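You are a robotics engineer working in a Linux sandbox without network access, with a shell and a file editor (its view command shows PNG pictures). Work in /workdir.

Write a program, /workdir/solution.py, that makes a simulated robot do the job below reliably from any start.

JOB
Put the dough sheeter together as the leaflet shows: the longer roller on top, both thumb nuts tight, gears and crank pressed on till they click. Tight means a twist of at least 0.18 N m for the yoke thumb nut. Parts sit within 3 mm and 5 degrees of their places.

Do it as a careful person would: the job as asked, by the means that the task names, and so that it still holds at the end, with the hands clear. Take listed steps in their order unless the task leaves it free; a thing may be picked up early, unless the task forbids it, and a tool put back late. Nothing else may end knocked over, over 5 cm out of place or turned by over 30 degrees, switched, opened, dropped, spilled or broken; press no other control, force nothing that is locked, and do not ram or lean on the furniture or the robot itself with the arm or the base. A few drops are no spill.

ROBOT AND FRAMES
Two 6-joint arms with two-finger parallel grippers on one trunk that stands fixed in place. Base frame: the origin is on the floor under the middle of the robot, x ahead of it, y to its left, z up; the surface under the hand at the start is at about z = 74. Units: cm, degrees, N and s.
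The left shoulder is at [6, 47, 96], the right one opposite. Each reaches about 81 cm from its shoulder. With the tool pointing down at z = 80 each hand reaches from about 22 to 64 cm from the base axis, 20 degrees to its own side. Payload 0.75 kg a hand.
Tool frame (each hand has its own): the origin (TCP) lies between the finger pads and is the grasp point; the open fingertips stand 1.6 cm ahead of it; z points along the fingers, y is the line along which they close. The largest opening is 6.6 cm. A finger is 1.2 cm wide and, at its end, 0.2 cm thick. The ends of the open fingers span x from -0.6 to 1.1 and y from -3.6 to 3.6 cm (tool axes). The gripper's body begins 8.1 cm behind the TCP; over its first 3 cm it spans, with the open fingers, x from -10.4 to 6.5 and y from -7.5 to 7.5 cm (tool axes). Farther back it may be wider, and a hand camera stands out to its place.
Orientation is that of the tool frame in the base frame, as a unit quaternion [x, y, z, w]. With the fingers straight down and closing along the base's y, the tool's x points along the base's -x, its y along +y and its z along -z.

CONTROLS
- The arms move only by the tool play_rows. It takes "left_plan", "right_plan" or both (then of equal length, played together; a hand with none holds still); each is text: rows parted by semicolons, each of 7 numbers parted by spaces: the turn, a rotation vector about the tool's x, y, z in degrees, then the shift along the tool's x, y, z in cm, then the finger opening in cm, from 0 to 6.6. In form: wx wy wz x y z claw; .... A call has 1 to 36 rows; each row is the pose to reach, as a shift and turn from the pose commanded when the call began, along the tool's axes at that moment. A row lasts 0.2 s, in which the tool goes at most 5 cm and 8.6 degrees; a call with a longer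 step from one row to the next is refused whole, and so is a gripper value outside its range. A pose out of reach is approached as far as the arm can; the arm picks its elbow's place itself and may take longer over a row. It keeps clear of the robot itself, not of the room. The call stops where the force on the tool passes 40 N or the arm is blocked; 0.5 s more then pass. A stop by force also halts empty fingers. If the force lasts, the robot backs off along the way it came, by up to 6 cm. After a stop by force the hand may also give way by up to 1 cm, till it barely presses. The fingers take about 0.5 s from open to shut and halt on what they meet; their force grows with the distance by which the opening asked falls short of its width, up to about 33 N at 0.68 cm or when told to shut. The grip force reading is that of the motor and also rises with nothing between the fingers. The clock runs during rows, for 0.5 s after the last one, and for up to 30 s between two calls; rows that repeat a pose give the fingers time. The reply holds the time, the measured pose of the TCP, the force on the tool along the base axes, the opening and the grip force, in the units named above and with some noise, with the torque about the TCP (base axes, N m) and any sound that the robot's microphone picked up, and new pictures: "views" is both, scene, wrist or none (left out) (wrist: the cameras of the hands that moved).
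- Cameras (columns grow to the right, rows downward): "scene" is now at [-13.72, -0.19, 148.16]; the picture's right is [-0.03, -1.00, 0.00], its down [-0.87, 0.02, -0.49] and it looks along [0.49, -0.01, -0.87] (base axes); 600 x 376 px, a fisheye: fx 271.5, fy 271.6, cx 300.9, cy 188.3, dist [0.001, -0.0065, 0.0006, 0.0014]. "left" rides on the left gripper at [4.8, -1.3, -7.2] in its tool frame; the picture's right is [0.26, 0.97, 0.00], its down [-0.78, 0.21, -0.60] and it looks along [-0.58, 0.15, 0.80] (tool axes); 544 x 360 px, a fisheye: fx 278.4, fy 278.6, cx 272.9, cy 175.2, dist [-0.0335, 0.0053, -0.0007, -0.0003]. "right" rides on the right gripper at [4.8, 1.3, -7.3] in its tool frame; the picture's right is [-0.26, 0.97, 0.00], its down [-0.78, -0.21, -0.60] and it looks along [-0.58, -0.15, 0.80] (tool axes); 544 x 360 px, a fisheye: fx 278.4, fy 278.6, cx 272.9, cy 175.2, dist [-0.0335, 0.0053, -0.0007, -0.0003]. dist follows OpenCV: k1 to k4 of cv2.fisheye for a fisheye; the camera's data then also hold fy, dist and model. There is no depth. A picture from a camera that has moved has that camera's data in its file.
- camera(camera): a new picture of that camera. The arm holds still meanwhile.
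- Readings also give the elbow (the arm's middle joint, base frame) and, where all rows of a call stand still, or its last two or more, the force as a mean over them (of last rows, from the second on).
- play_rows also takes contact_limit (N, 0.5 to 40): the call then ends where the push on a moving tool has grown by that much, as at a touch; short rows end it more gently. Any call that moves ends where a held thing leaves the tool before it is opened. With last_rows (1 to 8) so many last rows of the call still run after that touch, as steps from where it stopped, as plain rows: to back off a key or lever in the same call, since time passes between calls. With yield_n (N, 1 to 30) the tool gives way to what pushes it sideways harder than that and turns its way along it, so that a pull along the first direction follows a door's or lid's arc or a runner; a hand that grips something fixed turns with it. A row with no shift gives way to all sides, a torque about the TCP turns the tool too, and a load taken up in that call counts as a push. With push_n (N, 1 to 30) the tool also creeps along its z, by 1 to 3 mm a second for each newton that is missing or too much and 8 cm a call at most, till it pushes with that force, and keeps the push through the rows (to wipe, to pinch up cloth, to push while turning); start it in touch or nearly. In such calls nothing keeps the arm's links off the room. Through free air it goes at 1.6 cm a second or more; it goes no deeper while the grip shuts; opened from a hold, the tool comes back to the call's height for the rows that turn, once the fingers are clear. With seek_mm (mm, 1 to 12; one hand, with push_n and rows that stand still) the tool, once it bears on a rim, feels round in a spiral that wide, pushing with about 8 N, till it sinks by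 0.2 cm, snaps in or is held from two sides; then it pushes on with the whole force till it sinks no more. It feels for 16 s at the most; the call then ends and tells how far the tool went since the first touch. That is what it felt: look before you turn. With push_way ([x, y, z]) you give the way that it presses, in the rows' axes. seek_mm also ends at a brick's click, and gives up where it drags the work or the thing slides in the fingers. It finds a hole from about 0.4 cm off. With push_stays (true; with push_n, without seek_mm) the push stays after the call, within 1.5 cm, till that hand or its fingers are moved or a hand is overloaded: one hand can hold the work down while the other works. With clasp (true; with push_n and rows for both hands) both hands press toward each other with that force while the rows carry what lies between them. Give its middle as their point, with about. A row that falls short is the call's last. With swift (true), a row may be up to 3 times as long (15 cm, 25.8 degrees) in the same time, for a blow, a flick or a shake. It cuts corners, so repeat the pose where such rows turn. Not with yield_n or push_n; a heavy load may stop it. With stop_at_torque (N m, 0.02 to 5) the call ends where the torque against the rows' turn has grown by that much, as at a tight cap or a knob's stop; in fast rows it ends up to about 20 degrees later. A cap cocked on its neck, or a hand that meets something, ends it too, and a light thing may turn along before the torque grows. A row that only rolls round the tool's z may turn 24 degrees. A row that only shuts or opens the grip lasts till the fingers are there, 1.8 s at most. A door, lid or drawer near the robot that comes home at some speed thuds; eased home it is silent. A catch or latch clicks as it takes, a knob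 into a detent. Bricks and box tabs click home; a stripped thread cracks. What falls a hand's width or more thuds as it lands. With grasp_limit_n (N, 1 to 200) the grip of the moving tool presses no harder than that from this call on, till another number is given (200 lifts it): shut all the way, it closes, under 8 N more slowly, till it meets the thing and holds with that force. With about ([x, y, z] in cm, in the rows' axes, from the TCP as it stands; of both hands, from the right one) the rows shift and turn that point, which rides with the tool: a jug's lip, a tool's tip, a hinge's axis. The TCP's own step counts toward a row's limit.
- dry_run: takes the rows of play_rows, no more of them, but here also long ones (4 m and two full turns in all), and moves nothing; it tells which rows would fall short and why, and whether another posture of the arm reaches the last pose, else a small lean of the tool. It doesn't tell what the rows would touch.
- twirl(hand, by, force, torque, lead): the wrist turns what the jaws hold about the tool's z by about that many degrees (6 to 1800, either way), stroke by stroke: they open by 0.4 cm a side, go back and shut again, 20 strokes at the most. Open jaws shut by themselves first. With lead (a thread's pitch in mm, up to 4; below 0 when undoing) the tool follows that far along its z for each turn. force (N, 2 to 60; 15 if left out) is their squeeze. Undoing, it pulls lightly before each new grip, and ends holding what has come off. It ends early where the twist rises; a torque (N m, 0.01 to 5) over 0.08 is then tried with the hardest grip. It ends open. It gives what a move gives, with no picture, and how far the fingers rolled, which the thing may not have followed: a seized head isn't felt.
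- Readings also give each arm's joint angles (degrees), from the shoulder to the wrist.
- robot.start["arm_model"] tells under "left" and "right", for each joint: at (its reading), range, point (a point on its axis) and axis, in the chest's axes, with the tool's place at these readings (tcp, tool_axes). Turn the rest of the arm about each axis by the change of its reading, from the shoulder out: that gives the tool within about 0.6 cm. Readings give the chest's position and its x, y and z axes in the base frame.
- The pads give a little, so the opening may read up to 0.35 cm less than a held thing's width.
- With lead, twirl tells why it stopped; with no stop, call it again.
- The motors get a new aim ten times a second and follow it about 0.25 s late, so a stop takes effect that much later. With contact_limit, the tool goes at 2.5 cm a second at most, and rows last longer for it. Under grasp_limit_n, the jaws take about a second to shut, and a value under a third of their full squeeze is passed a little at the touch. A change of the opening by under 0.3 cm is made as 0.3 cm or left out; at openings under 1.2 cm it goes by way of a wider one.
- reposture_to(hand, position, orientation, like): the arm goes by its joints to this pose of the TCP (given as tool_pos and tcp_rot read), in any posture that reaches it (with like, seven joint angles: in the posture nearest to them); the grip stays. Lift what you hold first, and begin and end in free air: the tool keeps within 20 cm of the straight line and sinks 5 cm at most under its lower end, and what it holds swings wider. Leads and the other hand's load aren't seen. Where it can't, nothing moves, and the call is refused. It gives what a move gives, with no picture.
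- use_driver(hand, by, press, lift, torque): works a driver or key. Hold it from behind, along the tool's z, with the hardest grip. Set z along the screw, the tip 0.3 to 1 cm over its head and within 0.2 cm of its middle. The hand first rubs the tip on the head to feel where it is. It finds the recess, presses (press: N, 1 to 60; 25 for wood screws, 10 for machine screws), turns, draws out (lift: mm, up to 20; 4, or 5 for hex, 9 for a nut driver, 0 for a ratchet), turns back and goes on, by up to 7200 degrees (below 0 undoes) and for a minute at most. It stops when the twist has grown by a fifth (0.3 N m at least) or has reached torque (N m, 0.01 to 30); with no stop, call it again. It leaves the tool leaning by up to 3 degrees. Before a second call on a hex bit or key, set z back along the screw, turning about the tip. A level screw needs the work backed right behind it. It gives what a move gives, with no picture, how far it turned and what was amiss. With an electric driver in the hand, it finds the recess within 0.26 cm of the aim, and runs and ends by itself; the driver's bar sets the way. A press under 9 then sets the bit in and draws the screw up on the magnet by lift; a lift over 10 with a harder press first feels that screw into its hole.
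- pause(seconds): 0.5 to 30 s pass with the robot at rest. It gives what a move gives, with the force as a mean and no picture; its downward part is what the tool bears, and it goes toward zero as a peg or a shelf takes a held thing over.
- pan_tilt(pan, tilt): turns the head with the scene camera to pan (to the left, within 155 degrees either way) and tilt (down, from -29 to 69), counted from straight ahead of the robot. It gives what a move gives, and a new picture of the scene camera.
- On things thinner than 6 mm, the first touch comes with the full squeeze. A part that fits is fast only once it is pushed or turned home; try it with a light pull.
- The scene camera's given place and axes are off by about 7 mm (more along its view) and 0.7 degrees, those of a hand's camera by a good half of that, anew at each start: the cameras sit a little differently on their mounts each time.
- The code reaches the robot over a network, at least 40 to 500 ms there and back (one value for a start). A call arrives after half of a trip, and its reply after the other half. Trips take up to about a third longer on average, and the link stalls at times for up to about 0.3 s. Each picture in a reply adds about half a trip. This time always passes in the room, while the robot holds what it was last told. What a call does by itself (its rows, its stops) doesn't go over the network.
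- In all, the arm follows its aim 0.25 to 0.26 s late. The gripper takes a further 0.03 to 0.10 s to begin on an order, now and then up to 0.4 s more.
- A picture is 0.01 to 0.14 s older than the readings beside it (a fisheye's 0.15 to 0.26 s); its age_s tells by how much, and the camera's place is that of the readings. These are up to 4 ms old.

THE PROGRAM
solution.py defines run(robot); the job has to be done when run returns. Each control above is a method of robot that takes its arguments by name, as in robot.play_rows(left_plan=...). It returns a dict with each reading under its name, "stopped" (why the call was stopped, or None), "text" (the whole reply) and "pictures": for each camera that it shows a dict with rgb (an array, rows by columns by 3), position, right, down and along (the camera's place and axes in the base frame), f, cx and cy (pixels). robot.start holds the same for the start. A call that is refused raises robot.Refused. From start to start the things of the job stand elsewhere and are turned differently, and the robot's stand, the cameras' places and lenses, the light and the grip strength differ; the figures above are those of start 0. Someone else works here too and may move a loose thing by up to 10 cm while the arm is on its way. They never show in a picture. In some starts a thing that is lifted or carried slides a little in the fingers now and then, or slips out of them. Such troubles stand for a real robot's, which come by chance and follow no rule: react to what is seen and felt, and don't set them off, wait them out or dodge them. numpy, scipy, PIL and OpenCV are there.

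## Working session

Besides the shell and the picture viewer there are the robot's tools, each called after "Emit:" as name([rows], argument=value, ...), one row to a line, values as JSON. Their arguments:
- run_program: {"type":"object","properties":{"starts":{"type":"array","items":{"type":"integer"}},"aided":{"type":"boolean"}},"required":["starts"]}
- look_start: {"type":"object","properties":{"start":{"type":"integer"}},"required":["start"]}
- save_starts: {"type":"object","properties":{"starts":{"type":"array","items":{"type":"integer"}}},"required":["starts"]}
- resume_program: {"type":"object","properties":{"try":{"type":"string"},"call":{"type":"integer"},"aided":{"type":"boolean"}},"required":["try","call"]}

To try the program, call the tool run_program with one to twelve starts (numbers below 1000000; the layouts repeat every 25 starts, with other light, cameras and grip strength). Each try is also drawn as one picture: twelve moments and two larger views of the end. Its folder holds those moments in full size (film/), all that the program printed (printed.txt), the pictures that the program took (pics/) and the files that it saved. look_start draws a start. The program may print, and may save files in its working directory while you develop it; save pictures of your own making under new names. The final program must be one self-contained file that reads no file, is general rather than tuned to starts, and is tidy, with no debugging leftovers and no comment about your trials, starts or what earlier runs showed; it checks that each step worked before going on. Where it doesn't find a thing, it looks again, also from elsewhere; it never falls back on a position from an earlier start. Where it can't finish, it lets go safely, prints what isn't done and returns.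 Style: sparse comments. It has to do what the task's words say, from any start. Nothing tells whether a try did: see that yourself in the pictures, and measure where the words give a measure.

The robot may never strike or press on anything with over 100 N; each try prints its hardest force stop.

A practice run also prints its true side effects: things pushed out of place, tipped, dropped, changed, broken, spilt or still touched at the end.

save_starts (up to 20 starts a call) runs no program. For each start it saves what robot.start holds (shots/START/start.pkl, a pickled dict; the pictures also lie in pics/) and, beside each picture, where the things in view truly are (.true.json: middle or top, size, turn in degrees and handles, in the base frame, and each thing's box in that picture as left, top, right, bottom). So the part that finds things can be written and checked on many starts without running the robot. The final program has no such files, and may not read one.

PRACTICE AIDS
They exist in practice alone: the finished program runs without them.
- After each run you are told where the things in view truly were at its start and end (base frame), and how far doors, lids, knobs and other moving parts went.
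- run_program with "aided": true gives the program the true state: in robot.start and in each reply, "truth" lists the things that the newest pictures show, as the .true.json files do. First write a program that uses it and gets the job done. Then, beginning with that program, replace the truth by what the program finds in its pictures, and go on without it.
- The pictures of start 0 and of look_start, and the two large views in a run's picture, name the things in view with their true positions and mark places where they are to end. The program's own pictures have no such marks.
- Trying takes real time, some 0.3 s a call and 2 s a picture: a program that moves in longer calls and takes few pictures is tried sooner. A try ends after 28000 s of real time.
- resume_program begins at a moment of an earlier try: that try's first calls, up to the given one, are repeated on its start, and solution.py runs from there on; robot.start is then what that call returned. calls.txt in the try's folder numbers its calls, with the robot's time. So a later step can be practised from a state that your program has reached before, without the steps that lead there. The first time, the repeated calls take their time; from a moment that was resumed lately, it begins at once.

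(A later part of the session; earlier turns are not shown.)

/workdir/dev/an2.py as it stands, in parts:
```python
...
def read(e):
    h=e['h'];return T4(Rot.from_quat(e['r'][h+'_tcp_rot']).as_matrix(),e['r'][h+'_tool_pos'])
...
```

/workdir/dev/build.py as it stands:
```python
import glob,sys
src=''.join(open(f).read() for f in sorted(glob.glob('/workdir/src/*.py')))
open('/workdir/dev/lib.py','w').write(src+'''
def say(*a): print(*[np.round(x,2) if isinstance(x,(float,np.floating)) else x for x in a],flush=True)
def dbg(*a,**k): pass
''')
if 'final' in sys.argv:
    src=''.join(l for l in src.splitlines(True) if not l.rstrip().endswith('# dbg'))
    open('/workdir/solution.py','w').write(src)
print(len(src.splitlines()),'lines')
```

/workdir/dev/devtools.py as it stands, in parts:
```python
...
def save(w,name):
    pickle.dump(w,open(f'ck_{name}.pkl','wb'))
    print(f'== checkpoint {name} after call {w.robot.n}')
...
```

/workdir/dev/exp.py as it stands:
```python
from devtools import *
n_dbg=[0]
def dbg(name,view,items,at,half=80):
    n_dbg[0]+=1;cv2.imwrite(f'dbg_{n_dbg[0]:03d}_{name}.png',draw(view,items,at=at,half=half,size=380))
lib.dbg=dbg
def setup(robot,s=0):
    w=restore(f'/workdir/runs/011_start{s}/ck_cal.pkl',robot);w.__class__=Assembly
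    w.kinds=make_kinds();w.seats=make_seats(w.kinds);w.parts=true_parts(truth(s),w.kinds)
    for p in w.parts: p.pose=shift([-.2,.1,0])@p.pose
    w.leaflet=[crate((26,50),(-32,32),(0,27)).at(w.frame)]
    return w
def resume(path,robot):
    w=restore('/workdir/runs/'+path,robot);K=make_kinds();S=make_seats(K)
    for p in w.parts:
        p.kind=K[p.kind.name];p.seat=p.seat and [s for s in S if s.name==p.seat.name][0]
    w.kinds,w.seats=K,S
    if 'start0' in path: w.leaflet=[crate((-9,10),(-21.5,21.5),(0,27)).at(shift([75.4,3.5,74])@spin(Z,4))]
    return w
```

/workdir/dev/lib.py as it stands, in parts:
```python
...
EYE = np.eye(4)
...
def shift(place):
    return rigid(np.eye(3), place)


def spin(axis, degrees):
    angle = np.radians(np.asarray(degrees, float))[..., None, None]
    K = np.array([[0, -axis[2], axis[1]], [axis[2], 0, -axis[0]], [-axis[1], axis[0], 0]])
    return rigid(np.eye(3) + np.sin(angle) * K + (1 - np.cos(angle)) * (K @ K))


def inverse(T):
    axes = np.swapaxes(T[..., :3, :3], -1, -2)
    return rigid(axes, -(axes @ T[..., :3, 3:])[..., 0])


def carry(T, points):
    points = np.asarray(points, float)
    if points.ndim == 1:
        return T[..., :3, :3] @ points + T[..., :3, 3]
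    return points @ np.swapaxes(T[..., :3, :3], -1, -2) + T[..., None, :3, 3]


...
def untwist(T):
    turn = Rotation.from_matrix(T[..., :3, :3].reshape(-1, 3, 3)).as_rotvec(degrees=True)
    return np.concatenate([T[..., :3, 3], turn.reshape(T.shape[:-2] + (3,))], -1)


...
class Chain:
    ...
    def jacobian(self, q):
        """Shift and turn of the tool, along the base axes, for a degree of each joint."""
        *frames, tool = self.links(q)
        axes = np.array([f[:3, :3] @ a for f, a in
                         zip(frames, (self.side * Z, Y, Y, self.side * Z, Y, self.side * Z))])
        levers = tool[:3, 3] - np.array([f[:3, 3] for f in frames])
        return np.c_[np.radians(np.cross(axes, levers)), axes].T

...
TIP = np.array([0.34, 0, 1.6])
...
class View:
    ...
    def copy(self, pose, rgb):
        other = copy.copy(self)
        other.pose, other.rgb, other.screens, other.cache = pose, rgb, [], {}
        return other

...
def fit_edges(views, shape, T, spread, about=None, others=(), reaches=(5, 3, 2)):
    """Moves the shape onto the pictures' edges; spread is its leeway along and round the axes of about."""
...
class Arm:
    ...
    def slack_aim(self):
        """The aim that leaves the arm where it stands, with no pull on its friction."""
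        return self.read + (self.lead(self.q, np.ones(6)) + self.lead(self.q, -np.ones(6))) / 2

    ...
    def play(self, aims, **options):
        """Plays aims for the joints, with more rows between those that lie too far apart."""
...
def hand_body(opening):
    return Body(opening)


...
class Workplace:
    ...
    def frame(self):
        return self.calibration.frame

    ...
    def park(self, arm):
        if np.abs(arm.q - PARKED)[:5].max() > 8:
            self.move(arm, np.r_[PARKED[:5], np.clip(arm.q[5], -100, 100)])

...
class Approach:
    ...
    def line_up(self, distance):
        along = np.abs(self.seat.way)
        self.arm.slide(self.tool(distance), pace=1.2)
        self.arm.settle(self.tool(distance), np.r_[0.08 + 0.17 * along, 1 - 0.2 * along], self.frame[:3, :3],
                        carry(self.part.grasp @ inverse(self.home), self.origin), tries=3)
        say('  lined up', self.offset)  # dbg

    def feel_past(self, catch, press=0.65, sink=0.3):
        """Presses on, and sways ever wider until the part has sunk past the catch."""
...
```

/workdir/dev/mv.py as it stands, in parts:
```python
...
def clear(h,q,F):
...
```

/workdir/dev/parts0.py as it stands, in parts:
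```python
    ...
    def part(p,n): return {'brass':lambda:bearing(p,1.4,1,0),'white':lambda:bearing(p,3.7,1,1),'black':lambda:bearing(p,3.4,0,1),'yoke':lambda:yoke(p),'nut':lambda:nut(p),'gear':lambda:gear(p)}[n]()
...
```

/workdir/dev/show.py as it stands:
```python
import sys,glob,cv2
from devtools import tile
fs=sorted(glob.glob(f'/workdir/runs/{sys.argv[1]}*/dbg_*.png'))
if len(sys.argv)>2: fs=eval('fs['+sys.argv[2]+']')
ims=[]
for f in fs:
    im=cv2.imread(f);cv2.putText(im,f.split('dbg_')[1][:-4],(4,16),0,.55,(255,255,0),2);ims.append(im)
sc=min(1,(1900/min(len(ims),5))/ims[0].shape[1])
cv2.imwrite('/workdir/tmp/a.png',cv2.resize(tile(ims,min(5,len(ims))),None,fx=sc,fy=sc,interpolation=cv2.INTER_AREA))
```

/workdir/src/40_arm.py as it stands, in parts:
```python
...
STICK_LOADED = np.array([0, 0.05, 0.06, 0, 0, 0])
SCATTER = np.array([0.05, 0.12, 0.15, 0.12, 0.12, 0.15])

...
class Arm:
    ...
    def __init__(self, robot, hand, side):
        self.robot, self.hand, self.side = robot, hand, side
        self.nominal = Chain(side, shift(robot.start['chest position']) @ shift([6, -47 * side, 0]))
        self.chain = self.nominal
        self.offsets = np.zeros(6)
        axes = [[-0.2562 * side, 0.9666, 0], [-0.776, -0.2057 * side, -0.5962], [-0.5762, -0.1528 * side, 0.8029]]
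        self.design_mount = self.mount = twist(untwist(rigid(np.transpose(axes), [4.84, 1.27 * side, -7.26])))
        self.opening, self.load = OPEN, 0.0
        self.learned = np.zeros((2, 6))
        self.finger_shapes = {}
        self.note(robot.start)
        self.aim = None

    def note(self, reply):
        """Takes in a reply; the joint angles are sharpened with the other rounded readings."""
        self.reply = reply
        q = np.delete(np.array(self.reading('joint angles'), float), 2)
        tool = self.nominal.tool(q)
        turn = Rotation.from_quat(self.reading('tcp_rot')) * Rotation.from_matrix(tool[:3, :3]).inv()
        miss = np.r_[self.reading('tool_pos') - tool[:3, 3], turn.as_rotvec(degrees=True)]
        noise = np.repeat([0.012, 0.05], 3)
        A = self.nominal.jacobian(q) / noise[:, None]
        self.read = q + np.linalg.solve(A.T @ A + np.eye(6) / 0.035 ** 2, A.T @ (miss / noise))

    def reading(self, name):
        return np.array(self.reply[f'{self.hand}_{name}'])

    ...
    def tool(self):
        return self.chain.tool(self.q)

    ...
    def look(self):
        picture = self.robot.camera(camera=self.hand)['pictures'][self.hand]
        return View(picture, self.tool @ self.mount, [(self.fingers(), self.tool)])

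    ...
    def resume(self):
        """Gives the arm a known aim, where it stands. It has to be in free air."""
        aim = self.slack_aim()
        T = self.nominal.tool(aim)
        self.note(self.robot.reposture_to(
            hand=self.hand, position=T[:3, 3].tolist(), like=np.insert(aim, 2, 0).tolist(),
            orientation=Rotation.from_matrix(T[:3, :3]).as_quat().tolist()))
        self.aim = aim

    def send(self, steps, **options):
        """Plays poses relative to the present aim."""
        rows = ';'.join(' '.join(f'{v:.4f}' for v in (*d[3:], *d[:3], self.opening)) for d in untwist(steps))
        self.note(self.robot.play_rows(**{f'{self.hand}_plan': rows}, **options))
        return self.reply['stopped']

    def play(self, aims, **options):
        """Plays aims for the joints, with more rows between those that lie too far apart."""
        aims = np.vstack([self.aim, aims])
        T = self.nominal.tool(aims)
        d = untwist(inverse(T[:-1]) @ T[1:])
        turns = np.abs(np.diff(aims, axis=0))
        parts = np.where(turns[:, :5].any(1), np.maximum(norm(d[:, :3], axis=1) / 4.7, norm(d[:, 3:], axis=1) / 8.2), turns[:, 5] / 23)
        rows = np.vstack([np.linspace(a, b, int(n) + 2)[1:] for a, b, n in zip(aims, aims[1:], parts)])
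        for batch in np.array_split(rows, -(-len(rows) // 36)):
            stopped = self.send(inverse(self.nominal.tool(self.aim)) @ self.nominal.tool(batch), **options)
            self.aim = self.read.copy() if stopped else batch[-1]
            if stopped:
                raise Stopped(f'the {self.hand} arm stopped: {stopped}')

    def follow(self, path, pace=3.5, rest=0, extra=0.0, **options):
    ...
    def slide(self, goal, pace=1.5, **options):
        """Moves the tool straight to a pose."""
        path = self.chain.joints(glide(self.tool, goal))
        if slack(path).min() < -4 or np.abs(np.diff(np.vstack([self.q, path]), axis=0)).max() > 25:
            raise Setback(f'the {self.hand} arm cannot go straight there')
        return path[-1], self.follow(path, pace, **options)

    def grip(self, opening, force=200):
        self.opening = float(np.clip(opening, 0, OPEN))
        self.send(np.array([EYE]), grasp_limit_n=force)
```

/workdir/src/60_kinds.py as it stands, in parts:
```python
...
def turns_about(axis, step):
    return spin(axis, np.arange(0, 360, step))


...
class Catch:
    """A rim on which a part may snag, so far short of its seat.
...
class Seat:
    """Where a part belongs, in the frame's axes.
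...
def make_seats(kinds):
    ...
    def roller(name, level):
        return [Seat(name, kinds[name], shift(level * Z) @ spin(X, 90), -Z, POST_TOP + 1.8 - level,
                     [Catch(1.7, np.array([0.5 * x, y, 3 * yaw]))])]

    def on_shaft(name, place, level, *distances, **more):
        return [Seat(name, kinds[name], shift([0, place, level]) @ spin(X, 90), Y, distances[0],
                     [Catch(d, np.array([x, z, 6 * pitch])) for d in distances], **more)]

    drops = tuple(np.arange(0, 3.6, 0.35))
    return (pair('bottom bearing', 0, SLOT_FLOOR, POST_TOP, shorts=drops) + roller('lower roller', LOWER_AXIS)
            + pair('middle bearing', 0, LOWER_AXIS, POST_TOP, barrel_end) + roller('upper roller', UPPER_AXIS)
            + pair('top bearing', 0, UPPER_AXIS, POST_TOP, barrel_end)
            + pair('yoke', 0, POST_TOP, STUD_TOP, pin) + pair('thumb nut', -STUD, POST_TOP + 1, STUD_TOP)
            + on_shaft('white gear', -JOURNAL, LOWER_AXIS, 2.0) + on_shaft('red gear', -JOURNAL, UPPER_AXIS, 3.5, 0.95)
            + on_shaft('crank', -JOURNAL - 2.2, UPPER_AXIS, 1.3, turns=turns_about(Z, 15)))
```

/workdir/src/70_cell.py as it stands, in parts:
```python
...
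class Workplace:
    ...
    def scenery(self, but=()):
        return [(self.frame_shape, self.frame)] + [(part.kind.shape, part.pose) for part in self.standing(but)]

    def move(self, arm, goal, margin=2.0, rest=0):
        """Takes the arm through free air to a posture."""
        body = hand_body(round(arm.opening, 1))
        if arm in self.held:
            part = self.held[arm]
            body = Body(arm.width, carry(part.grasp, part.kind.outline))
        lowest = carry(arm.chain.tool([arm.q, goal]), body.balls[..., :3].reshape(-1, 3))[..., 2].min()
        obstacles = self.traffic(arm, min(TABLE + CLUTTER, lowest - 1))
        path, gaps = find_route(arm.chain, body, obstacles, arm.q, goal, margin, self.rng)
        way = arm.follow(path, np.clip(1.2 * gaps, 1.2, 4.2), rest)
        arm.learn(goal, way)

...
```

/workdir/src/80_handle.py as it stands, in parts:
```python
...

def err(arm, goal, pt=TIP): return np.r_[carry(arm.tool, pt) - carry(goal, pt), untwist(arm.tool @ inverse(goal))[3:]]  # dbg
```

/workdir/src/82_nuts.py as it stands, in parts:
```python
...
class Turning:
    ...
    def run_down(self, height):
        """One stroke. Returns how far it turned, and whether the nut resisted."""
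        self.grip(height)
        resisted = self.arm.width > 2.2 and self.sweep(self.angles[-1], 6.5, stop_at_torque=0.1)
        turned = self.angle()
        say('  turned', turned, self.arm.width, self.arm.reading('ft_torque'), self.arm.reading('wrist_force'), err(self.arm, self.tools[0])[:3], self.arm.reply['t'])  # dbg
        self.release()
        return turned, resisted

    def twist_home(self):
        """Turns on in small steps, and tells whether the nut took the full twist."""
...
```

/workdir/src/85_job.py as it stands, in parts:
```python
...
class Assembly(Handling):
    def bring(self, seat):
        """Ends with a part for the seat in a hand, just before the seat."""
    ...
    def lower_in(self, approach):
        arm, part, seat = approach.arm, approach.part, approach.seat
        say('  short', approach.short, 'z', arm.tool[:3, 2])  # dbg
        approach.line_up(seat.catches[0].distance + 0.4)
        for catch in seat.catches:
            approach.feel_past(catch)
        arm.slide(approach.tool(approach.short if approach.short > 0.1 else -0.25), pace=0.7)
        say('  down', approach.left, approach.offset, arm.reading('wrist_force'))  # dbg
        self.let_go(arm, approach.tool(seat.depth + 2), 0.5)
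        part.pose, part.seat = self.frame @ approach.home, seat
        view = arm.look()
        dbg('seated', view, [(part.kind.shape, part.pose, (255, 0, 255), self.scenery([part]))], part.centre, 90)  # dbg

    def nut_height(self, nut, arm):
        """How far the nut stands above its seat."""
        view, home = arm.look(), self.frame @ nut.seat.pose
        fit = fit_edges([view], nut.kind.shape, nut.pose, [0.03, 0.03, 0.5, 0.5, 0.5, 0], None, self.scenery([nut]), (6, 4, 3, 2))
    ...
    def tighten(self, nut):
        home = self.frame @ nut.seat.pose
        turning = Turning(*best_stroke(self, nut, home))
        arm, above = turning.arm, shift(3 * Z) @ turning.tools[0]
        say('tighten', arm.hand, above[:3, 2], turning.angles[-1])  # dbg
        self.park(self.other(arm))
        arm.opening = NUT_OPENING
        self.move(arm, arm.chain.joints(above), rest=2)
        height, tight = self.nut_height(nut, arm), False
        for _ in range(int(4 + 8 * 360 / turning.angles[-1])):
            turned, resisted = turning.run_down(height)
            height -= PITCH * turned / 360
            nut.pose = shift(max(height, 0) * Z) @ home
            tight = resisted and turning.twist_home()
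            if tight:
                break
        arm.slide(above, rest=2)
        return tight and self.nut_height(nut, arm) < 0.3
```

View /workdir/tmp/a.png

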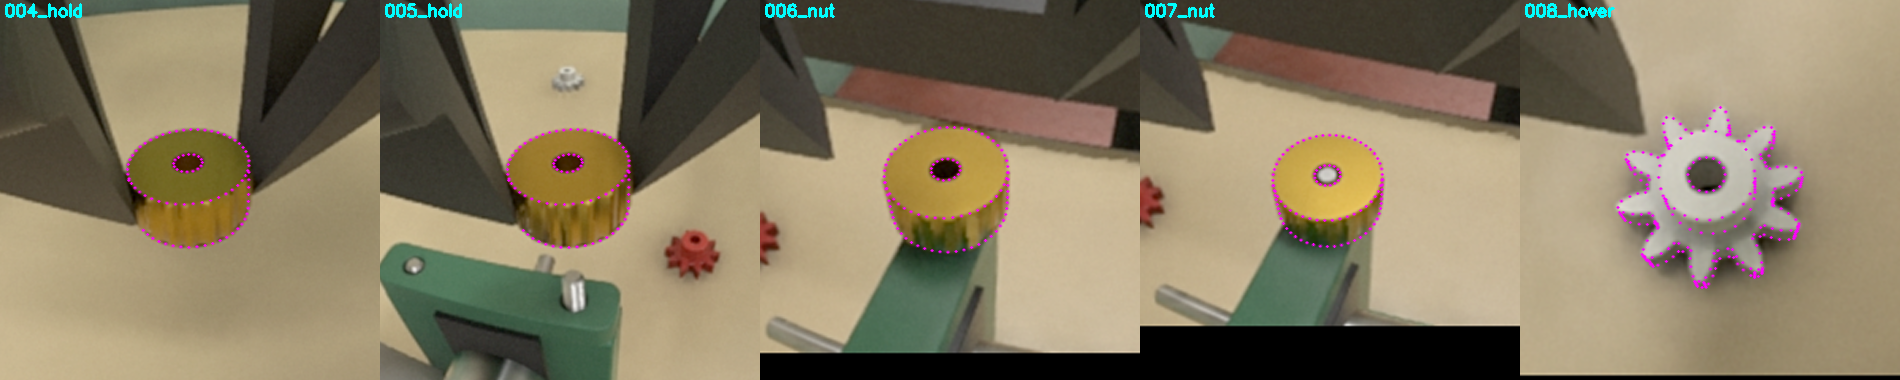

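```bash
cd /workdir
python - <<'E'
p='/workdir/src/40_arm.py';s=open(p).read()
s=s.replace("        self.aim = None\n","        self.aim, self.lost = None, True\n")
s=s.replace("        self.aim = aim\n","        self.aim, self.lost = aim, False\n")
s=s.replace("            if stopped:\n                raise Stopped","            if stopped:\n                self.lost = True\n                raise Stopped")
s=s.replace('''        self.send(np.array([EYE]), grasp_limit_n=force)
''','''        if self.send(np.array([EYE]), grasp_limit_n=force):
            self.aim, self.lost = self.read.copy(), True
''')
open(p,'w').write(s)
p='/workdir/src/70_cell.py';s=open(p).read()
s=s.replace('''        body = hand_body(round(arm.opening, 1))
''','''        if arm.lost:
            arm.resume()
        body = hand_body(round(arm.opening, 1))
''')
open(p,'w').write(s)
p='/workdir/src/82_nuts.py';s=open(p).read()
s=s.replace("6.5, stop_at_torque=0.1)","6.5, stop_at_torque=0.12)")
open(p,'w').write(s)
p='/workdir/src/85_job.py';s=open(p).read()
s=s.replace("tight = resisted and turning.twist_home()","tight = resisted and height < 0.3 and turning.twist_home()")
open(p,'w').write(s)
p='/workdir/dev/exp.py';s=open(p).read()
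s=s.replace("    w.kinds,w.seats=K,S\n","    w.kinds,w.seats=K,S\n    for a in w.arms: a.lost=getattr(a,'lost',False)\n")
s+='''def extra(arm): return arm.reply['text'].split('head pan')[1].split('\\n')[1:]
'''
open(p,'w').write(s)
E
python dev/build.py; cat > solution.py <<'E'
import sys; sys.path.insert(0,'/workdir/dev')
from exp import *
def run(robot):
    w=resume('023_start0/ck_s11.pkl',robot)
    w.arms[1].lost=True
    a=w.bring(w.seats[12]);arm=a.arm;say('z',arm.tool[:3,2],arm.tool[:3,1])
    a.line_up(2.4);w.approach=a;save(w,'gear')
    dbg('g',arm.look(),w.scenery()+[(a.part.kind.shape,arm.tool@a.part.grasp)],carry(arm.tool,TIP),120)
    a.feel_past(a.seat.catches[0])
    for d in (.8,.3,-.1,-.4,-.7,-1,-1.3,-1.6):
        arm.slide(a.tool(d),pace=.3,rest=2);say(d,a.offset,arm.reading('mean force'),extra(arm))
        if 'click' in arm.reply['text']: say([k for k in arm.reply if 'left' not in k and 'right' not in k]);break
    dbg('g',arm.look(),w.scenery()+[(a.part.kind.shape,arm.tool@a.part.grasp)],carry(arm.tool,TIP),120)
E
```

```text
1798 lines
```

Emit:
resume_program(try="023_start0", call=487)

```text
start 0: the program ran to its end; ended at 1303 s after 23 calls; force stops 0; side effects: pd gear white is still touched; picture: runs/024_start0/film.png
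truly, at the start (base frame, cm): brass bottom bearing middle [28.8, 24.3, 74.7], turned 95.0 degrees; brass bottom bearing middle [27.6, 18.6, 74.7], turned 106.0 degrees; white middle bearing middle [52.1, 2.7, 75.9], turned 28.0 degrees; white middle bearing middle [23.3, -0.6, 75.9], turned 21.0 degrees; black top bearing middle [27.5, 10.7, 75.7], turned 163.0 degrees; black top bearing middle [61.3, 7.8, 75.7], turned -173.0 degrees; lower sheeter roller middle [42.8, 20.7, 76.6], turned 13.0 degrees; upper sheeter roller middle [50.5, 21.7, 76.6], turned -167.0 degrees; green sheeter yoke middle [50.6, -28.2, 74.5], turned -100.0 degrees; green sheeter yoke middle [37.8, -38.2, 74.5], turned -52.0 degrees; yoke thumb nut middle [66.1, -27.7, 74.6], turned -149.0 degrees; yoke thumb nut middle [43.8, -21.2, 74.6], turned 88.0 degrees; white sheeter gear middle [49.5, -54.8, 75.1], turned -161.0 degrees; red sheeter gear middle [32.7, -28.1, 75.1], turned 70.0 degrees; sheeter crank middle [57.7, -8.6, 75.0], turned 36.0 degrees; roller rest middle [46.4, 22.5, 74.7], turned -77.0 degrees
truly, at the end (base frame, cm): brass bottom bearing middle [40.0, -12.4, 80.9], turned 90.0 degrees; white middle bearing middle [40.0, -12.4, 83.5], turned 90.0 degrees; black top bearing middle [40.0, 2.4, 87.0], turned -90.0 degrees; black top bearing middle [40.0, -12.4, 87.0], turned 90.0 degrees; lower sheeter roller middle [40.0, -5.9, 81.5], turned 0.0 degrees; upper sheeter roller middle [40.0, -6.8, 85.3], turned -180.0 degrees; green sheeter yoke middle [40.0, -12.4, 89.3], turned 90.0 degrees; green sheeter yoke middle [40.0, 2.4, 89.3], turned 90.0 degrees; yoke thumb nut middle [37.3, -12.4, 90.4], turned 136.0 degrees; yoke thumb nut middle [37.3, 2.4, 90.4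], turned 62.0 degrees; white sheeter gear middle [40.2, -14.8, 81.5], turned -180.0 degrees; red sheeter gear middle [32.7, -28.1, 75.1], turned 70.0 degrees; sheeter crank middle [57.7, -8.6, 75.0], turned 36.0 degrees; dough sheeter leaflet middle [75.4, 3.5, 87.3], turned -86.0 degrees; roller rest middle [46.4, 22.5, 74.7], turned -77.0 degrees
white gear cost 0.0 right direct t 1251.5 call 487
  refit [-0.32 -0.15  0.01] [ 0.01  0.01 -0.68] q 0.62
  at part [ 0.01 -0.03  0.01 -0.09  0.04 -0.2 ] open 4.46
  width 1.9 of 2.06 z [-0. -0. -1.] [-0.3 -0.7  4.6]
  lifted 1.9 [-0.1  0.1 -3. ] [ 0.05 -0.02 -0.07  0.13 -0.08  0.09]
  hold  [-0.01  0.   -0.01  0.01 -0.02  0.12] q 0.66 | loose [-0.01  0.01 -0.03  0.09 -0.15  0.14] 0.66
  hold  [ 0.01  0.   -0.01 -0.12 -0.02 -0.22] q 0.66 | loose [ 0.03  0.01 -0.07 -0.4  -0.13 -0.3 ] 0.66
  frame [0.02 0.08 0.03 0.02 0.02 0.01] q 0.67 72.6
z [ 0.  1. -0.] [-0.81  0.    0.59]
  lined up [ 0.03 -2.53 -0.01  0.08  0.01  0.12]
== checkpoint gear after call 498
  feel 2.0 left 1.8 [ 0.19 -1.8  -0.05 -0.06  0.13 -0.2 ] [-3.5 -5.3  3. ]
  feel 2.0 left 1.38 [ 0.07 -1.38 -0.03  0.02 -0.31  0.09] [-0.9  0.1 -3.3]
0.8 [ 0.11 -1.04  0.02  0.02 -0.29  0.02] [-1.71 -1.9  -3.41] []
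0.3 [ 0.04 -0.35 -0.03  0.22 -0.03  0.09] [-1.87 -1.09  2.1 ] []
-0.1 [ 0.1  -0.12  0.01  0.11  0.23 -0.13] [-1.28 -3.65 -3.41] []
-0.4 [ 0.13 -0.1  -0.02 -0.04  0.09 -0.15] [-5.09 -6.87 -2.56] []
-0.7 [ 0.14 -0.09 -0.05 -0.04  0.14 -0.07] [-6.51 -9.57  3.49] []
-1 [ 0.17 -0.08 -0.05  0.05  0.65  0.01] [ -9.32 -14.19   5.85] []
-1.3 [ 0.18 -0.06 -0.06  0.05  0.63  0.03] [-12.2  -18.57   6.74] []
-1.6 [ 0.18 -0.03 -0.09  0.07  0.72  0.09] [-15.57 -22.82   9.51] []
```

```bash
cd /workdir; grep -n -i -E "click|sound|heard|snap" runs/024_start0/replies.txt | head; cd dev; python show.py 024
```

```text
(no output)
```

View /workdir/tmp/a.png

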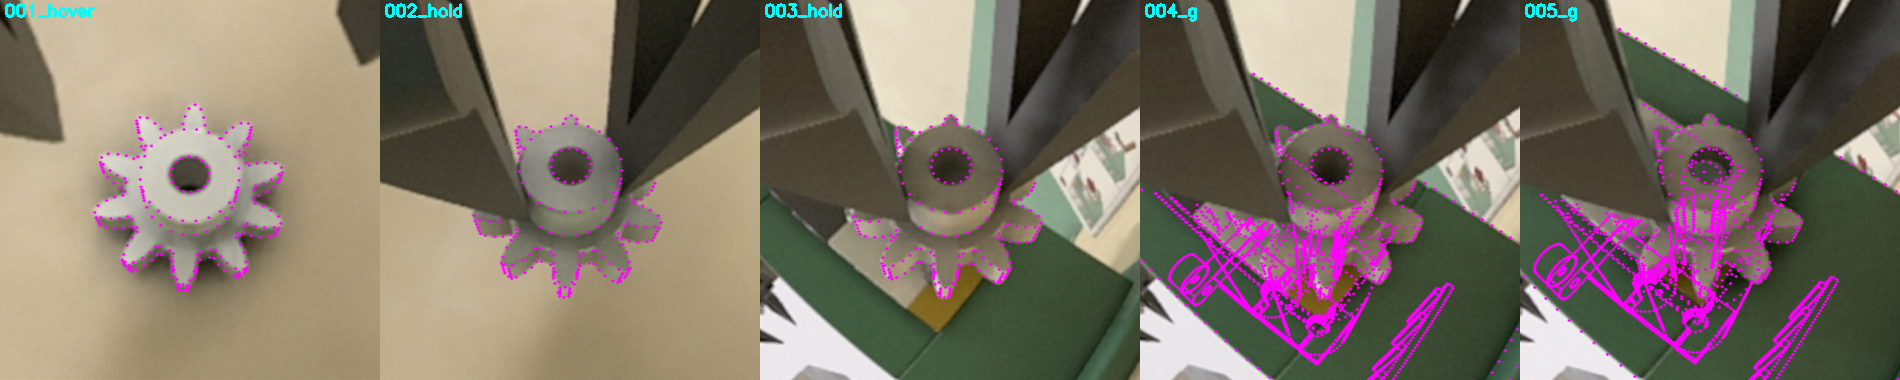

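View /workdir/runs/024_start0/film.png

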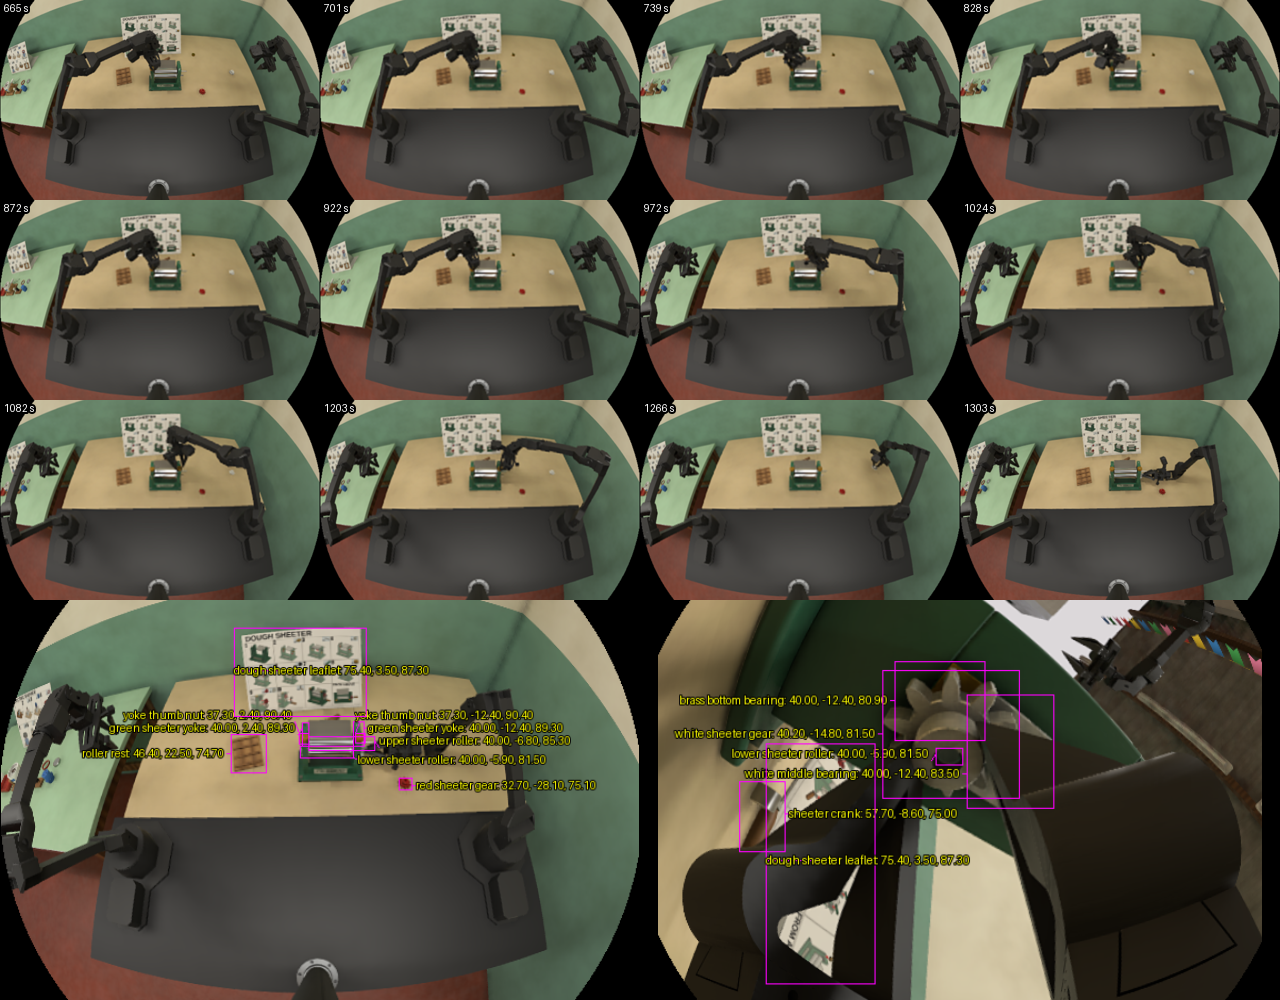

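```bash
cd /workdir; cat > solution.py <<'E'
import sys; sys.path.insert(0,'/workdir/dev')
from exp import *
def run(robot):
    w=resume('024_start0/ck_gear.pkl',robot)
    a=w.approach;a.seat=w.seats[12];arm=a.arm
    a.feel_past(a.seat.catches[0])
    arm.slide(a.tool(-.1),pace=.4,rest=2)
    base=arm.slack_aim();data=[]
    def rec(tag):
        J=arm.nominal.jacobian(arm.read);W=np.r_[arm.reading('mean force'),arm.reading('ft_torque')]
        tau=-(np.degrees(J[:3]).T/100@W[:3]+J[3:].T@W[3:]);dq=arm.aim-arm.slack_aim()
        data.append((dq,tau));say(tag,a.offset,W,extra(arm))
    for j,amp in enumerate((.8,1,1,2,1.5,2)):
        for s in (1,-1):
            arm.play([base+s*amp*np.eye(6)[j]]*4);rec((j,s))
    dq,tau=map(np.array,zip(*data));C=(dq*tau).sum(0)/(tau*tau).sum(0);say('C',C,'res',(dq-C*tau).std(0))
    J=arm.nominal.jacobian(arm.read);way=w.frame[:3,1]
    arm.play([base]*2);arm.slide(a.tool(-.05),pace=.4,rest=2);base=arm.slack_aim()
    for F in (8,14,20,26,32,36):
        tau=np.degrees(J[:3]).T/100@(F*way)
        arm.play([base+C*tau]*4);rec(F)
        if extra(arm): break
    dq,tau=map(np.array,zip(*data));C=(dq*tau).sum(0)/(tau*tau).sum(0);say('C',C,'res',(dq-C*tau).std(0))
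    pickle.dump(data,open('data.pkl','wb'))
E
```

```text
(no output)
```

Emit:
resume_program(try="024_start0", call=498)

```text
start 0: the program ran to its end; ended at 1324 s after 23 calls; force stops 0; side effects: pd gear white is still touched; picture: runs/025_start0/film.png
truly, at the start (base frame, cm): brass bottom bearing middle [28.8, 24.3, 74.7], turned 95.0 degrees; brass bottom bearing middle [27.6, 18.6, 74.7], turned 106.0 degrees; white middle bearing middle [52.1, 2.7, 75.9], turned 28.0 degrees; white middle bearing middle [23.3, -0.6, 75.9], turned 21.0 degrees; black top bearing middle [27.5, 10.7, 75.7], turned 163.0 degrees; black top bearing middle [61.3, 7.8, 75.7], turned -173.0 degrees; lower sheeter roller middle [42.8, 20.7, 76.6], turned 13.0 degrees; upper sheeter roller middle [50.5, 21.7, 76.6], turned -167.0 degrees; green sheeter yoke middle [50.6, -28.2, 74.5], turned -100.0 degrees; green sheeter yoke middle [37.8, -38.2, 74.5], turned -52.0 degrees; yoke thumb nut middle [66.1, -27.7, 74.6], turned -149.0 degrees; yoke thumb nut middle [43.8, -21.2, 74.6], turned 88.0 degrees; white sheeter gear middle [49.5, -54.8, 75.1], turned -161.0 degrees; red sheeter gear middle [32.7, -28.1, 75.1], turned 70.0 degrees; sheeter crank middle [57.7, -8.6, 75.0], turned 36.0 degrees; roller rest middle [46.4, 22.5, 74.7], turned -77.0 degrees
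truly, at the end (base frame, cm): brass bottom bearing middle [40.0, -12.4, 80.9], turned 90.0 degrees; white middle bearing middle [40.0, -12.5, 83.5], turned 90.0 degrees; lower sheeter roller middle [40.0, -5.9, 81.6], turned 0.0 degrees; upper sheeter roller middle [40.0, -6.9, 85.3], turned 180.0 degrees; green sheeter yoke middle [40.0, -12.4, 89.3], turned 90.0 degrees; green sheeter yoke middle [40.0, 2.4, 89.3], turned 90.0 degrees; yoke thumb nut middle [37.3, -12.4, 90.4], turned 136.0 degrees; yoke thumb nut middle [37.3, 2.4, 90.4], turned 62.0 degrees; white sheeter gear middle [40.0, -14.7, 81.6], turned 180.0 degrees; red sheeter gear middle [32.7, -28.1, 75.1], turned 70.0 degrees; sheeter crank middle [57.7, -8.6, 75.0], turned 36.0 degrees; dough sheeter leaflet middle [75.4, 3.5, 87.3], turned -86.0 degrees; roller rest middle [46.4, 22.5, 74.7], turned -77.0 degrees
  feel 2.0 left 1.81 [ 0.19 -1.81 -0.03 -0.02  0.21 -0.15] [-4.5 -7.2  4.4]
  feel 2.0 left 1.77 [ 0.14 -1.77 -0.06  0.04  0.12 -0.07] [-3.9 -6.  -1.8]
  feel 2.0 left 1.37 [ 0.09 -1.37 -0.04 -0.08 -0.2   0.09] [-1.6 -0.2 -2.6]
(0, 1) [ 0.08 -0.12 -0.05  0.02  0.08  0.05] [ 0.66 -2.02 -0.99  0.06  0.    0.06] []
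(0, -1) [ 0.11 -0.2  -0.05 -0.    0.18  0.  ] [-0.17  0.95 -1.82  0.06 -0.05  0.02] []
(1, 1) [ 0.09 -0.21 -0.12  0.22  0.24 -0.07] [-1.12 -0.69  3.88 -0.04  0.01  0.04] []
(1, -1) [ 0.07 -0.18 -0.02  0.26  0.19  0.01] [-0.04 -0.19 -3.39  0.03 -0.01  0.  ] []
(2, 1) [-0.06 -0.29 -0.09  0.14  0.57 -0.15] [ 3.34  1.29 -0.46  0.09  0.04  0.01] []
(2, -1) [ 0.1  -0.11  0.07  0.22 -0.14  0.26] [-3.97 -3.02 -1.58  0.04  0.03  0.05] []
(3, 1) [ 0.14 -0.12  0.04  0.31  0.3  -0.37] [-4.73 -5.22 -1.22 -0.03  0.04  0.28] []
(3, -1) [-0.17 -0.33 -0.11 -0.09 -0.11  0.73] [ 2.07  0.84  1.89 -0.03 -0.01 -0.08] []
(4, 1) [ 0.01 -0.35  0.17  0.61  0.01  0.27] [ 0.27 -1.03 -4.84 -0.26 -0.02  0.01] []
(4, -1) [ 0.12 -0.25 -0.13 -0.27  0.05 -0.02] [-3.79 -4.57  6.38  0.36  0.01  0.11] []
(5, 1) [ 0.07 -0.21  0.02  0.01  2.07  0.15] [-2.06 -0.81  0.56 -0.08  0.01  0.01] []
(5, -1) [ 0.07 -0.19  0.01  0.06 -1.79  0.21] [-1.19 -0.44 -0.45 -0.01  0.02  0.03] []
C [ 0.63  0.14  0.22  0.81  0.54 -0.07] res [0.22 0.35 0.2  0.29 0.2  0.11]
8 [ 0.01 -0.08 -0.01 -0.16  0.12 -0.17] [-0.83 -4.94 -0.61 -0.05 -0.01 -0.04] []
14 [ 0.01 -0.07  0.   -0.14  0.03 -0.17] [ -1.14 -10.16  -1.8   -0.01  -0.01  -0.01] []
20 [ 0.02 -0.05  0.01 -0.12 -0.01 -0.11] [ -0.45 -14.21  -1.69   0.03  -0.02   0.05] []
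26 [ 0.01 -0.02  0.   -0.13  0.27 -0.12] [ -1.25 -18.16  -1.55   0.07   0.01   0.  ] []
32 [-0.04  0.1  -0.   -0.09  0.12  0.01] [ -0.64 -20.96  -2.6   -0.17   0.    -0.01] ['heard: snap']
C [0.93 0.13 0.2  0.75 0.49 0.94] res [0.23 0.29 0.17 0.25 0.18 0.11]
```

```bash
cd /workdir
python - <<'E'
p='/workdir/src/40_arm.py';s=open(p).read()
s=s.replace("SCATTER = ","GIVE = np.array([0.97, 0.15, 0.2, 0.75, 0.5, 2])\nSCATTER = ")
s=s.replace("        self.finger_shapes = {}\n        self.note","        self.finger_shapes, self.sounds = {}, []\n        self.note")
s=s.replace("        self.reply = reply\n","        self.reply = reply\n        self.sounds += re.findall(r'^heard: (.*)', reply.get('text', ''), re.M)\n")
s=s.replace('''    def grip(self''','''    def push(self, force, at):
        """Presses from where the arm stands with a force (N, base axes) through a point. Returns the force felt."""
        J = self.chain.jacobian(self.q)
        moment = np.cross(at - self.tool[:3, 3], force) / 100
        aim = self.slack_aim() + GIVE * (np.degrees(J[:3]).T @ force / 100 + J[3:].T @ moment)
        self.play([(self.aim + aim) / 2, aim, aim, aim])
        return -self.reading('mean force')

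    def heard(self, *words):
        return any(word in sound for sound in self.sounds for word in words)

    def grip(self''')
open(p,'w').write(s)

p='/workdir/src/60_kinds.py';s=open(p).read()
s=s.replace('''    def on_shaft(name, place, level, *distances, **more):
        return [Seat(name, kinds[name], shift([0, place, level]) @ spin(X, 90), Y, distances[0],
                     [Catch(d, np.array([x, z, 6 * pitch])) for d in distances], **more)]
''','''    def on_shaft(name, place, level, depth, *catches, **more):
        return [Seat(name, kinds[name], shift([0, place, level]) @ spin(X, 90), Y, depth,
                     [Catch(depth, np.array([x, z, 6 * pitch])), *catches], **more)]
''')
s=s.replace("UPPER_AXIS, 3.5, 0.95)","UPPER_AXIS, 3.5, teeth)").replace("    drops = tuple","    teeth = Catch(0.95, np.array([45 * pitch, 0.5 * z, 0.5 * x]))\n    drops = tuple")
open(p,'w').write(s)

p='/workdir/src/80_handle.py';s=open(p).read()
s=s.replace('''

def err(''','''
    def press_home(self):
        """Pushes straight and ever harder until the part snaps on."""
        arm, way, trim = self.arm, self.frame[:3, :3] @ self.seat.way, np.zeros(3)
        arm.sounds.clear()
        arm.slide(self.tool(0.05), pace=0.5)
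        try:
            for force in (9, 16, 22, 27, 31, 34, 36.5, 38):
                if arm.heard('snap', 'click'):
                    break
                felt = arm.push(force * way + trim, carry(self.frame, self.origin))
                say('  press', force, felt, self.offset, arm.sounds)  # dbg
                trim += np.clip(0.5 * (force * way - felt), -2, 2)
        except Stopped:
            pass
        arm.play([arm.slack_aim()])
        return arm.heard('snap', 'click')


def err(''')
open(p,'w').write(s)
p='/workdir/src/85_job.py';s=open(p).read()
s=s.replace('''        arm.slide(approach.tool(approach.short if approach.short > 0.1 else -0.25), pace=0.7)
''','''        if seat.way[1]:
            say('snap', approach.press_home())
        else:
            arm.slide(approach.tool(approach.short if approach.short > 0.1 else -0.25), pace=0.7)
''')
s=s.replace("        part.pose, part.seat = self.frame @ approach.home, seat\n        view = arm.look()\n","""        part.pose, part.seat = self.frame @ approach.home, seat
        view = arm.look()
        fit = fit_edges([view], part.kind.shape, part.pose, [.1, .1, .3, 1, 1, 8], part.pose, self.scenery([part]), (6, 4, 3, 2))
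        say('  seated', untwist(inverse(part.pose) @ fit.pose), fit.quality)  # dbg
        if 'gear' in seat.name:
            part.pose = part.pose @ spin(Z, untwist(inverse(part.pose) @ fit.pose)[5])
""")
open(p,'w').write(s)
p='/workdir/dev/exp.py';s=open(p).read()
s=s.replace("a.lost=getattr(a,'lost',False)","a.lost=getattr(a,'lost',False);a.sounds=[]")
open(p,'w').write(s)
E
python dev/build.py; cat > solution.py <<'E'
import sys; sys.path.insert(0,'/workdir/dev')
from exp import *
def run(robot):
    w=resume('024_start0/ck_gear.pkl',robot)
    a=w.approach;a.seat=w.seats[12];del w.approach
    w.lower_in(a);save(w,'s12')
    phi=untwist(inverse(w.frame@a.seat.pose)@a.part.pose)[5];say('phi',phi)
    w.seats[13].turns=spin(Z,18-phi)@turns_about(Z,36)
    for k in (13,14):
        a=w.bring(w.seats[k]);say('y',a.arm.tool[:3,1]);w.lower_in(a);save(w,f's{k}')
    w.park(a.arm);w.robot.pause(seconds=3)
E
```

```text
1836 lines
```

Emit:
resume_program(try="024_start0", call=498)

```text
start 0: the program ran to its end; ended at 1399 s after 62 calls; force stops 0; side effects: none; picture: runs/026_start0/film.png
truly, at the start (base frame, cm): brass bottom bearing middle [28.8, 24.3, 74.7], turned 95.0 degrees; brass bottom bearing middle [27.6, 18.6, 74.7], turned 106.0 degrees; white middle bearing middle [52.1, 2.7, 75.9], turned 28.0 degrees; white middle bearing middle [23.3, -0.6, 75.9], turned 21.0 degrees; black top bearing middle [27.5, 10.7, 75.7], turned 163.0 degrees; black top bearing middle [61.3, 7.8, 75.7], turned -173.0 degrees; lower sheeter roller middle [42.8, 20.7, 76.6], turned 13.0 degrees; upper sheeter roller middle [50.5, 21.7, 76.6], turned -167.0 degrees; green sheeter yoke middle [50.6, -28.2, 74.5], turned -100.0 degrees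; green sheeter yoke middle [37.8, -38.2, 74.5], turned -52.0 degrees; yoke thumb nut middle [66.1, -27.7, 74.6], turned -149.0 degrees; yoke thumb nut middle [43.8, -21.2, 74.6], turned 88.0 degrees; white sheeter gear middle [49.5, -54.8, 75.1], turned -161.0 degrees; red sheeter gear middle [32.7, -28.1, 75.1], turned 70.0 degrees; sheeter crank middle [57.7, -8.6, 75.0], turned 36.0 degrees; roller rest middle [46.4, 22.5, 74.7], turned -77.0 degrees
truly, at the end (base frame, cm): lower sheeter roller middle [40.0, -5.9, 81.6], turned 0.0 degrees; upper sheeter roller middle [40.0, -6.7, 85.3], turned -179.0 degrees; green sheeter yoke middle [40.0, -12.4, 89.3], turned 90.0 degrees; green sheeter yoke middle [40.0, 2.4, 89.3], turned 90.0 degrees; yoke thumb nut middle [37.3, -12.4, 90.4], turned 136.0 degrees; yoke thumb nut middle [37.3, 2.4, 90.4], turned 62.0 degrees; sheeter crank middle [41.3, -37.2, 75.0], turned 136.0 degrees
7
red gear cost 0.0 right direct t 1291.5 call 508
  refit [-0.12  0.01 -0.01] [-0.03 -0.03  0.06] q 0.69
  at part [-0.02 -0.09  0.01 -0.27  0.02 -0.06] open 4.46
  width 1.97 of 2.06 z [ 0. -0. -1.] [ 1.5  0.7 -0.1]
  lifted 1.97 [-1.   0.  -2.5] [ 0.08  0.01 -0.01  0.36  0.03  0.15]
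  hold  [ 0.04 -0.   -0.01 -0.1  -0.04  0.06] q 0.66 | loose [ 0.08  0.01 -0.06 -0.02 -1.6  -0.09] 0.66
  hold  [ 0.02 -0.   -0.01 -0.12  0.09  0.14] q 0.63 | loose [ 0.05  0.01 -0.11 -0.35  0.51  0.12] 0.64
  frame [-0.01 -0.   -0.04 -0.1  -0.15  0.01] q 0.71 56.47
y [-0.59  0.   -0.81]
  short -0.0 z [0. 1. 0.]
  lined up [-0.04 -3.96  0.01  0.24  0.26  0.07]
  feel 3.5 left 2.93 [ 0.02 -2.93  0.07  0.23  0.35 -0.06] [-1.7 -0.5  2.6]
  feel 0.95 left 0.36 [ 0.01 -0.36  0.13  0.36  0.18  0.03] [-1.5 -1.3  1.9]
  press 9 [-1.76  6.79  1.4 ] [-0.08  0.07  0.03  0.36 -0.04  0.21] []
  press 16 [-0.44 16.61  0.26] [-0.07  0.14  0.07  0.42 -0.38  0.19] []
  press 22 [ 0.06 23.06  1.05] [-0.08  0.27  0.09  0.46 -0.44  0.22] ['snap']
snap True
  down -0.15 [-0.05  0.15  0.11  0.43 -0.48  0.12] [ 0.7 -2.3 -1.3]
  seated [ 0.04  0.02  0.2  -0.19  0.09  0.77] 0.66
== checkpoint s13 after call 531
crank cost 38.4 right relay t 1340.4 call 531
  refit [-0.07 -0.19  0.  ] [ 0.01  0.02 -0.95] q 0.71
  at part [ 0.11  0.04  0.09  0.39 -0.12 -0.01] open 2.7
  width 1.73 of 2.0 z [ 0.33  0.23 -0.92] [ 0.3 -0.4  2.3]
  lifted 1.73 [ 7.2  4.6 -3.5] [ 0.05 -0.01 -0.3   0.22  0.18 -0.05]
  hold SLID [ 0.05  0.01  0.   -0.   -0.04  0.04] q 0.2 | loose [ 0.48  0.03  0.72  0.38 -3.72  3.68] 0.5
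  hold SLID [-0.05 -0.    0.01 -0.18  0.11  0.81] q 0.49 | loose [-0.17 -0.01 -0.27 -0.54  3.08  3.1 ] 0.59
  hold SLID [-0.01 -0.01  0.   -0.04  0.1   0.24] q 0.6 | loose [-0.07 -0.03 -0.38 -1.29  0.3   1.15] 0.75
  hold  [-0.   -0.   -0.   -0.1   0.04  0.08] q 0.75 | loose [ 0.   -0.   -0.01 -0.44  0.26  0.15] 0.75
  frame [ 0.  0.  0.  0. -0.  0.] q 0 0
y [ 0.92 -0.03  0.4 ]
  short -0.0 z [ 0.4  -0.   -0.92]
  lined up [ 0.01 -1.68 -0.02 -0.08  0.08 -0.1 ]
  feel 1.3 left 0.86 [ 0.14 -0.86 -0.03 -0.35  0.14 -0.15] [-2.3 -3.  -0.3]
  press 9 [-1.28  8.33 -0.33] [ 0.16 -0.02  0.12 -0.24 -0.16  0.64] []
  press 16 [-2.67 12.56 -0.44] [ 0.2   0.37  0.26  0.32 -0.56  0.88] []
  press 22 [-2.51 22.11  0.77] [ 0.41  0.74  0.48  1.17 -0.86  0.25] []
snap False
  down -0.46 [ 0.34  0.46  0.51  0.87 -0.43  0.42] [-4.8 -5.  -2.4]
  seated [ 0.05 -0.01  0.01 -0.04  0.39  3.92] 0.15
== checkpoint s14 after call 557
```

```bash
cd /workdir; head -12 runs/026_start0/printed.txt; grep -E "^---|stopped|heard" runs/026_start0/replies.txt | cut -c1-160 | grep -B1 -E "^stopped|^heard" | cut -c1-120; cd dev; python show.py 026 '-10:'
```

```text
  short 0.0 z [0. 1. 0.]
  lined up [ 0.04 -2.51  0.02  0.1  -0.03  0.12]
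  feel 2.0 left 1.47 [ 0.01 -1.47 -0.09 -0.05  0.25 -0.06] [-1.5 -1.1  1.8]
  press 9 [-0.83  8.47  1.29] [-0.02 -0.06 -0.05 -0.07  0.07  0.05] []
  press 16 [-0.31 17.73  0.92] [-0.01 -0.02 -0.02  0.01 -0.16  0.07] []
  press 22 [-1.5  21.14  1.85] [-0.06  0.1  -0.01  0.   -0.2   0.13] ['snap']
snap True
  down 0.0 [-0.05 -0.   -0.03 -0.04 -0.22  0.08] [ 1.1  0.1 -2.6]
  seated [ 0.02  0.09  0.14 -0.39 -0.01  0.27] 0.69
== checkpoint s12 after call 508
phi 144.27
red gear cost 0.0 right direct t 1291.5 call 508
--- 504 play_rows {'right_plan': '-0.6434 0.4583 -0.1922 0.2078 0.3264 0.5077 0.0000;-1.2883 0 ... 9 0.4202 0.6587 1.010
heard: snap
--
--- 527 play_rows {'right_plan': '-0.4819 -0.7114 -0.2527 -0.3734 0.2128 0.5578 0.0000;-0.9607 ... 0.7542 0.4312 1.1096 
heard: snap
--
--- 553 play_rows {'right_plan': '-0.1689 0.9239 0.5124 0.7250 -0.1220 -0.2022 0.0000;-0.3187  ... .4484 -0.2523 -0.4132
stopped in row 3 (right hand): the arm was blocked; the commanded pose is now the measured one
```

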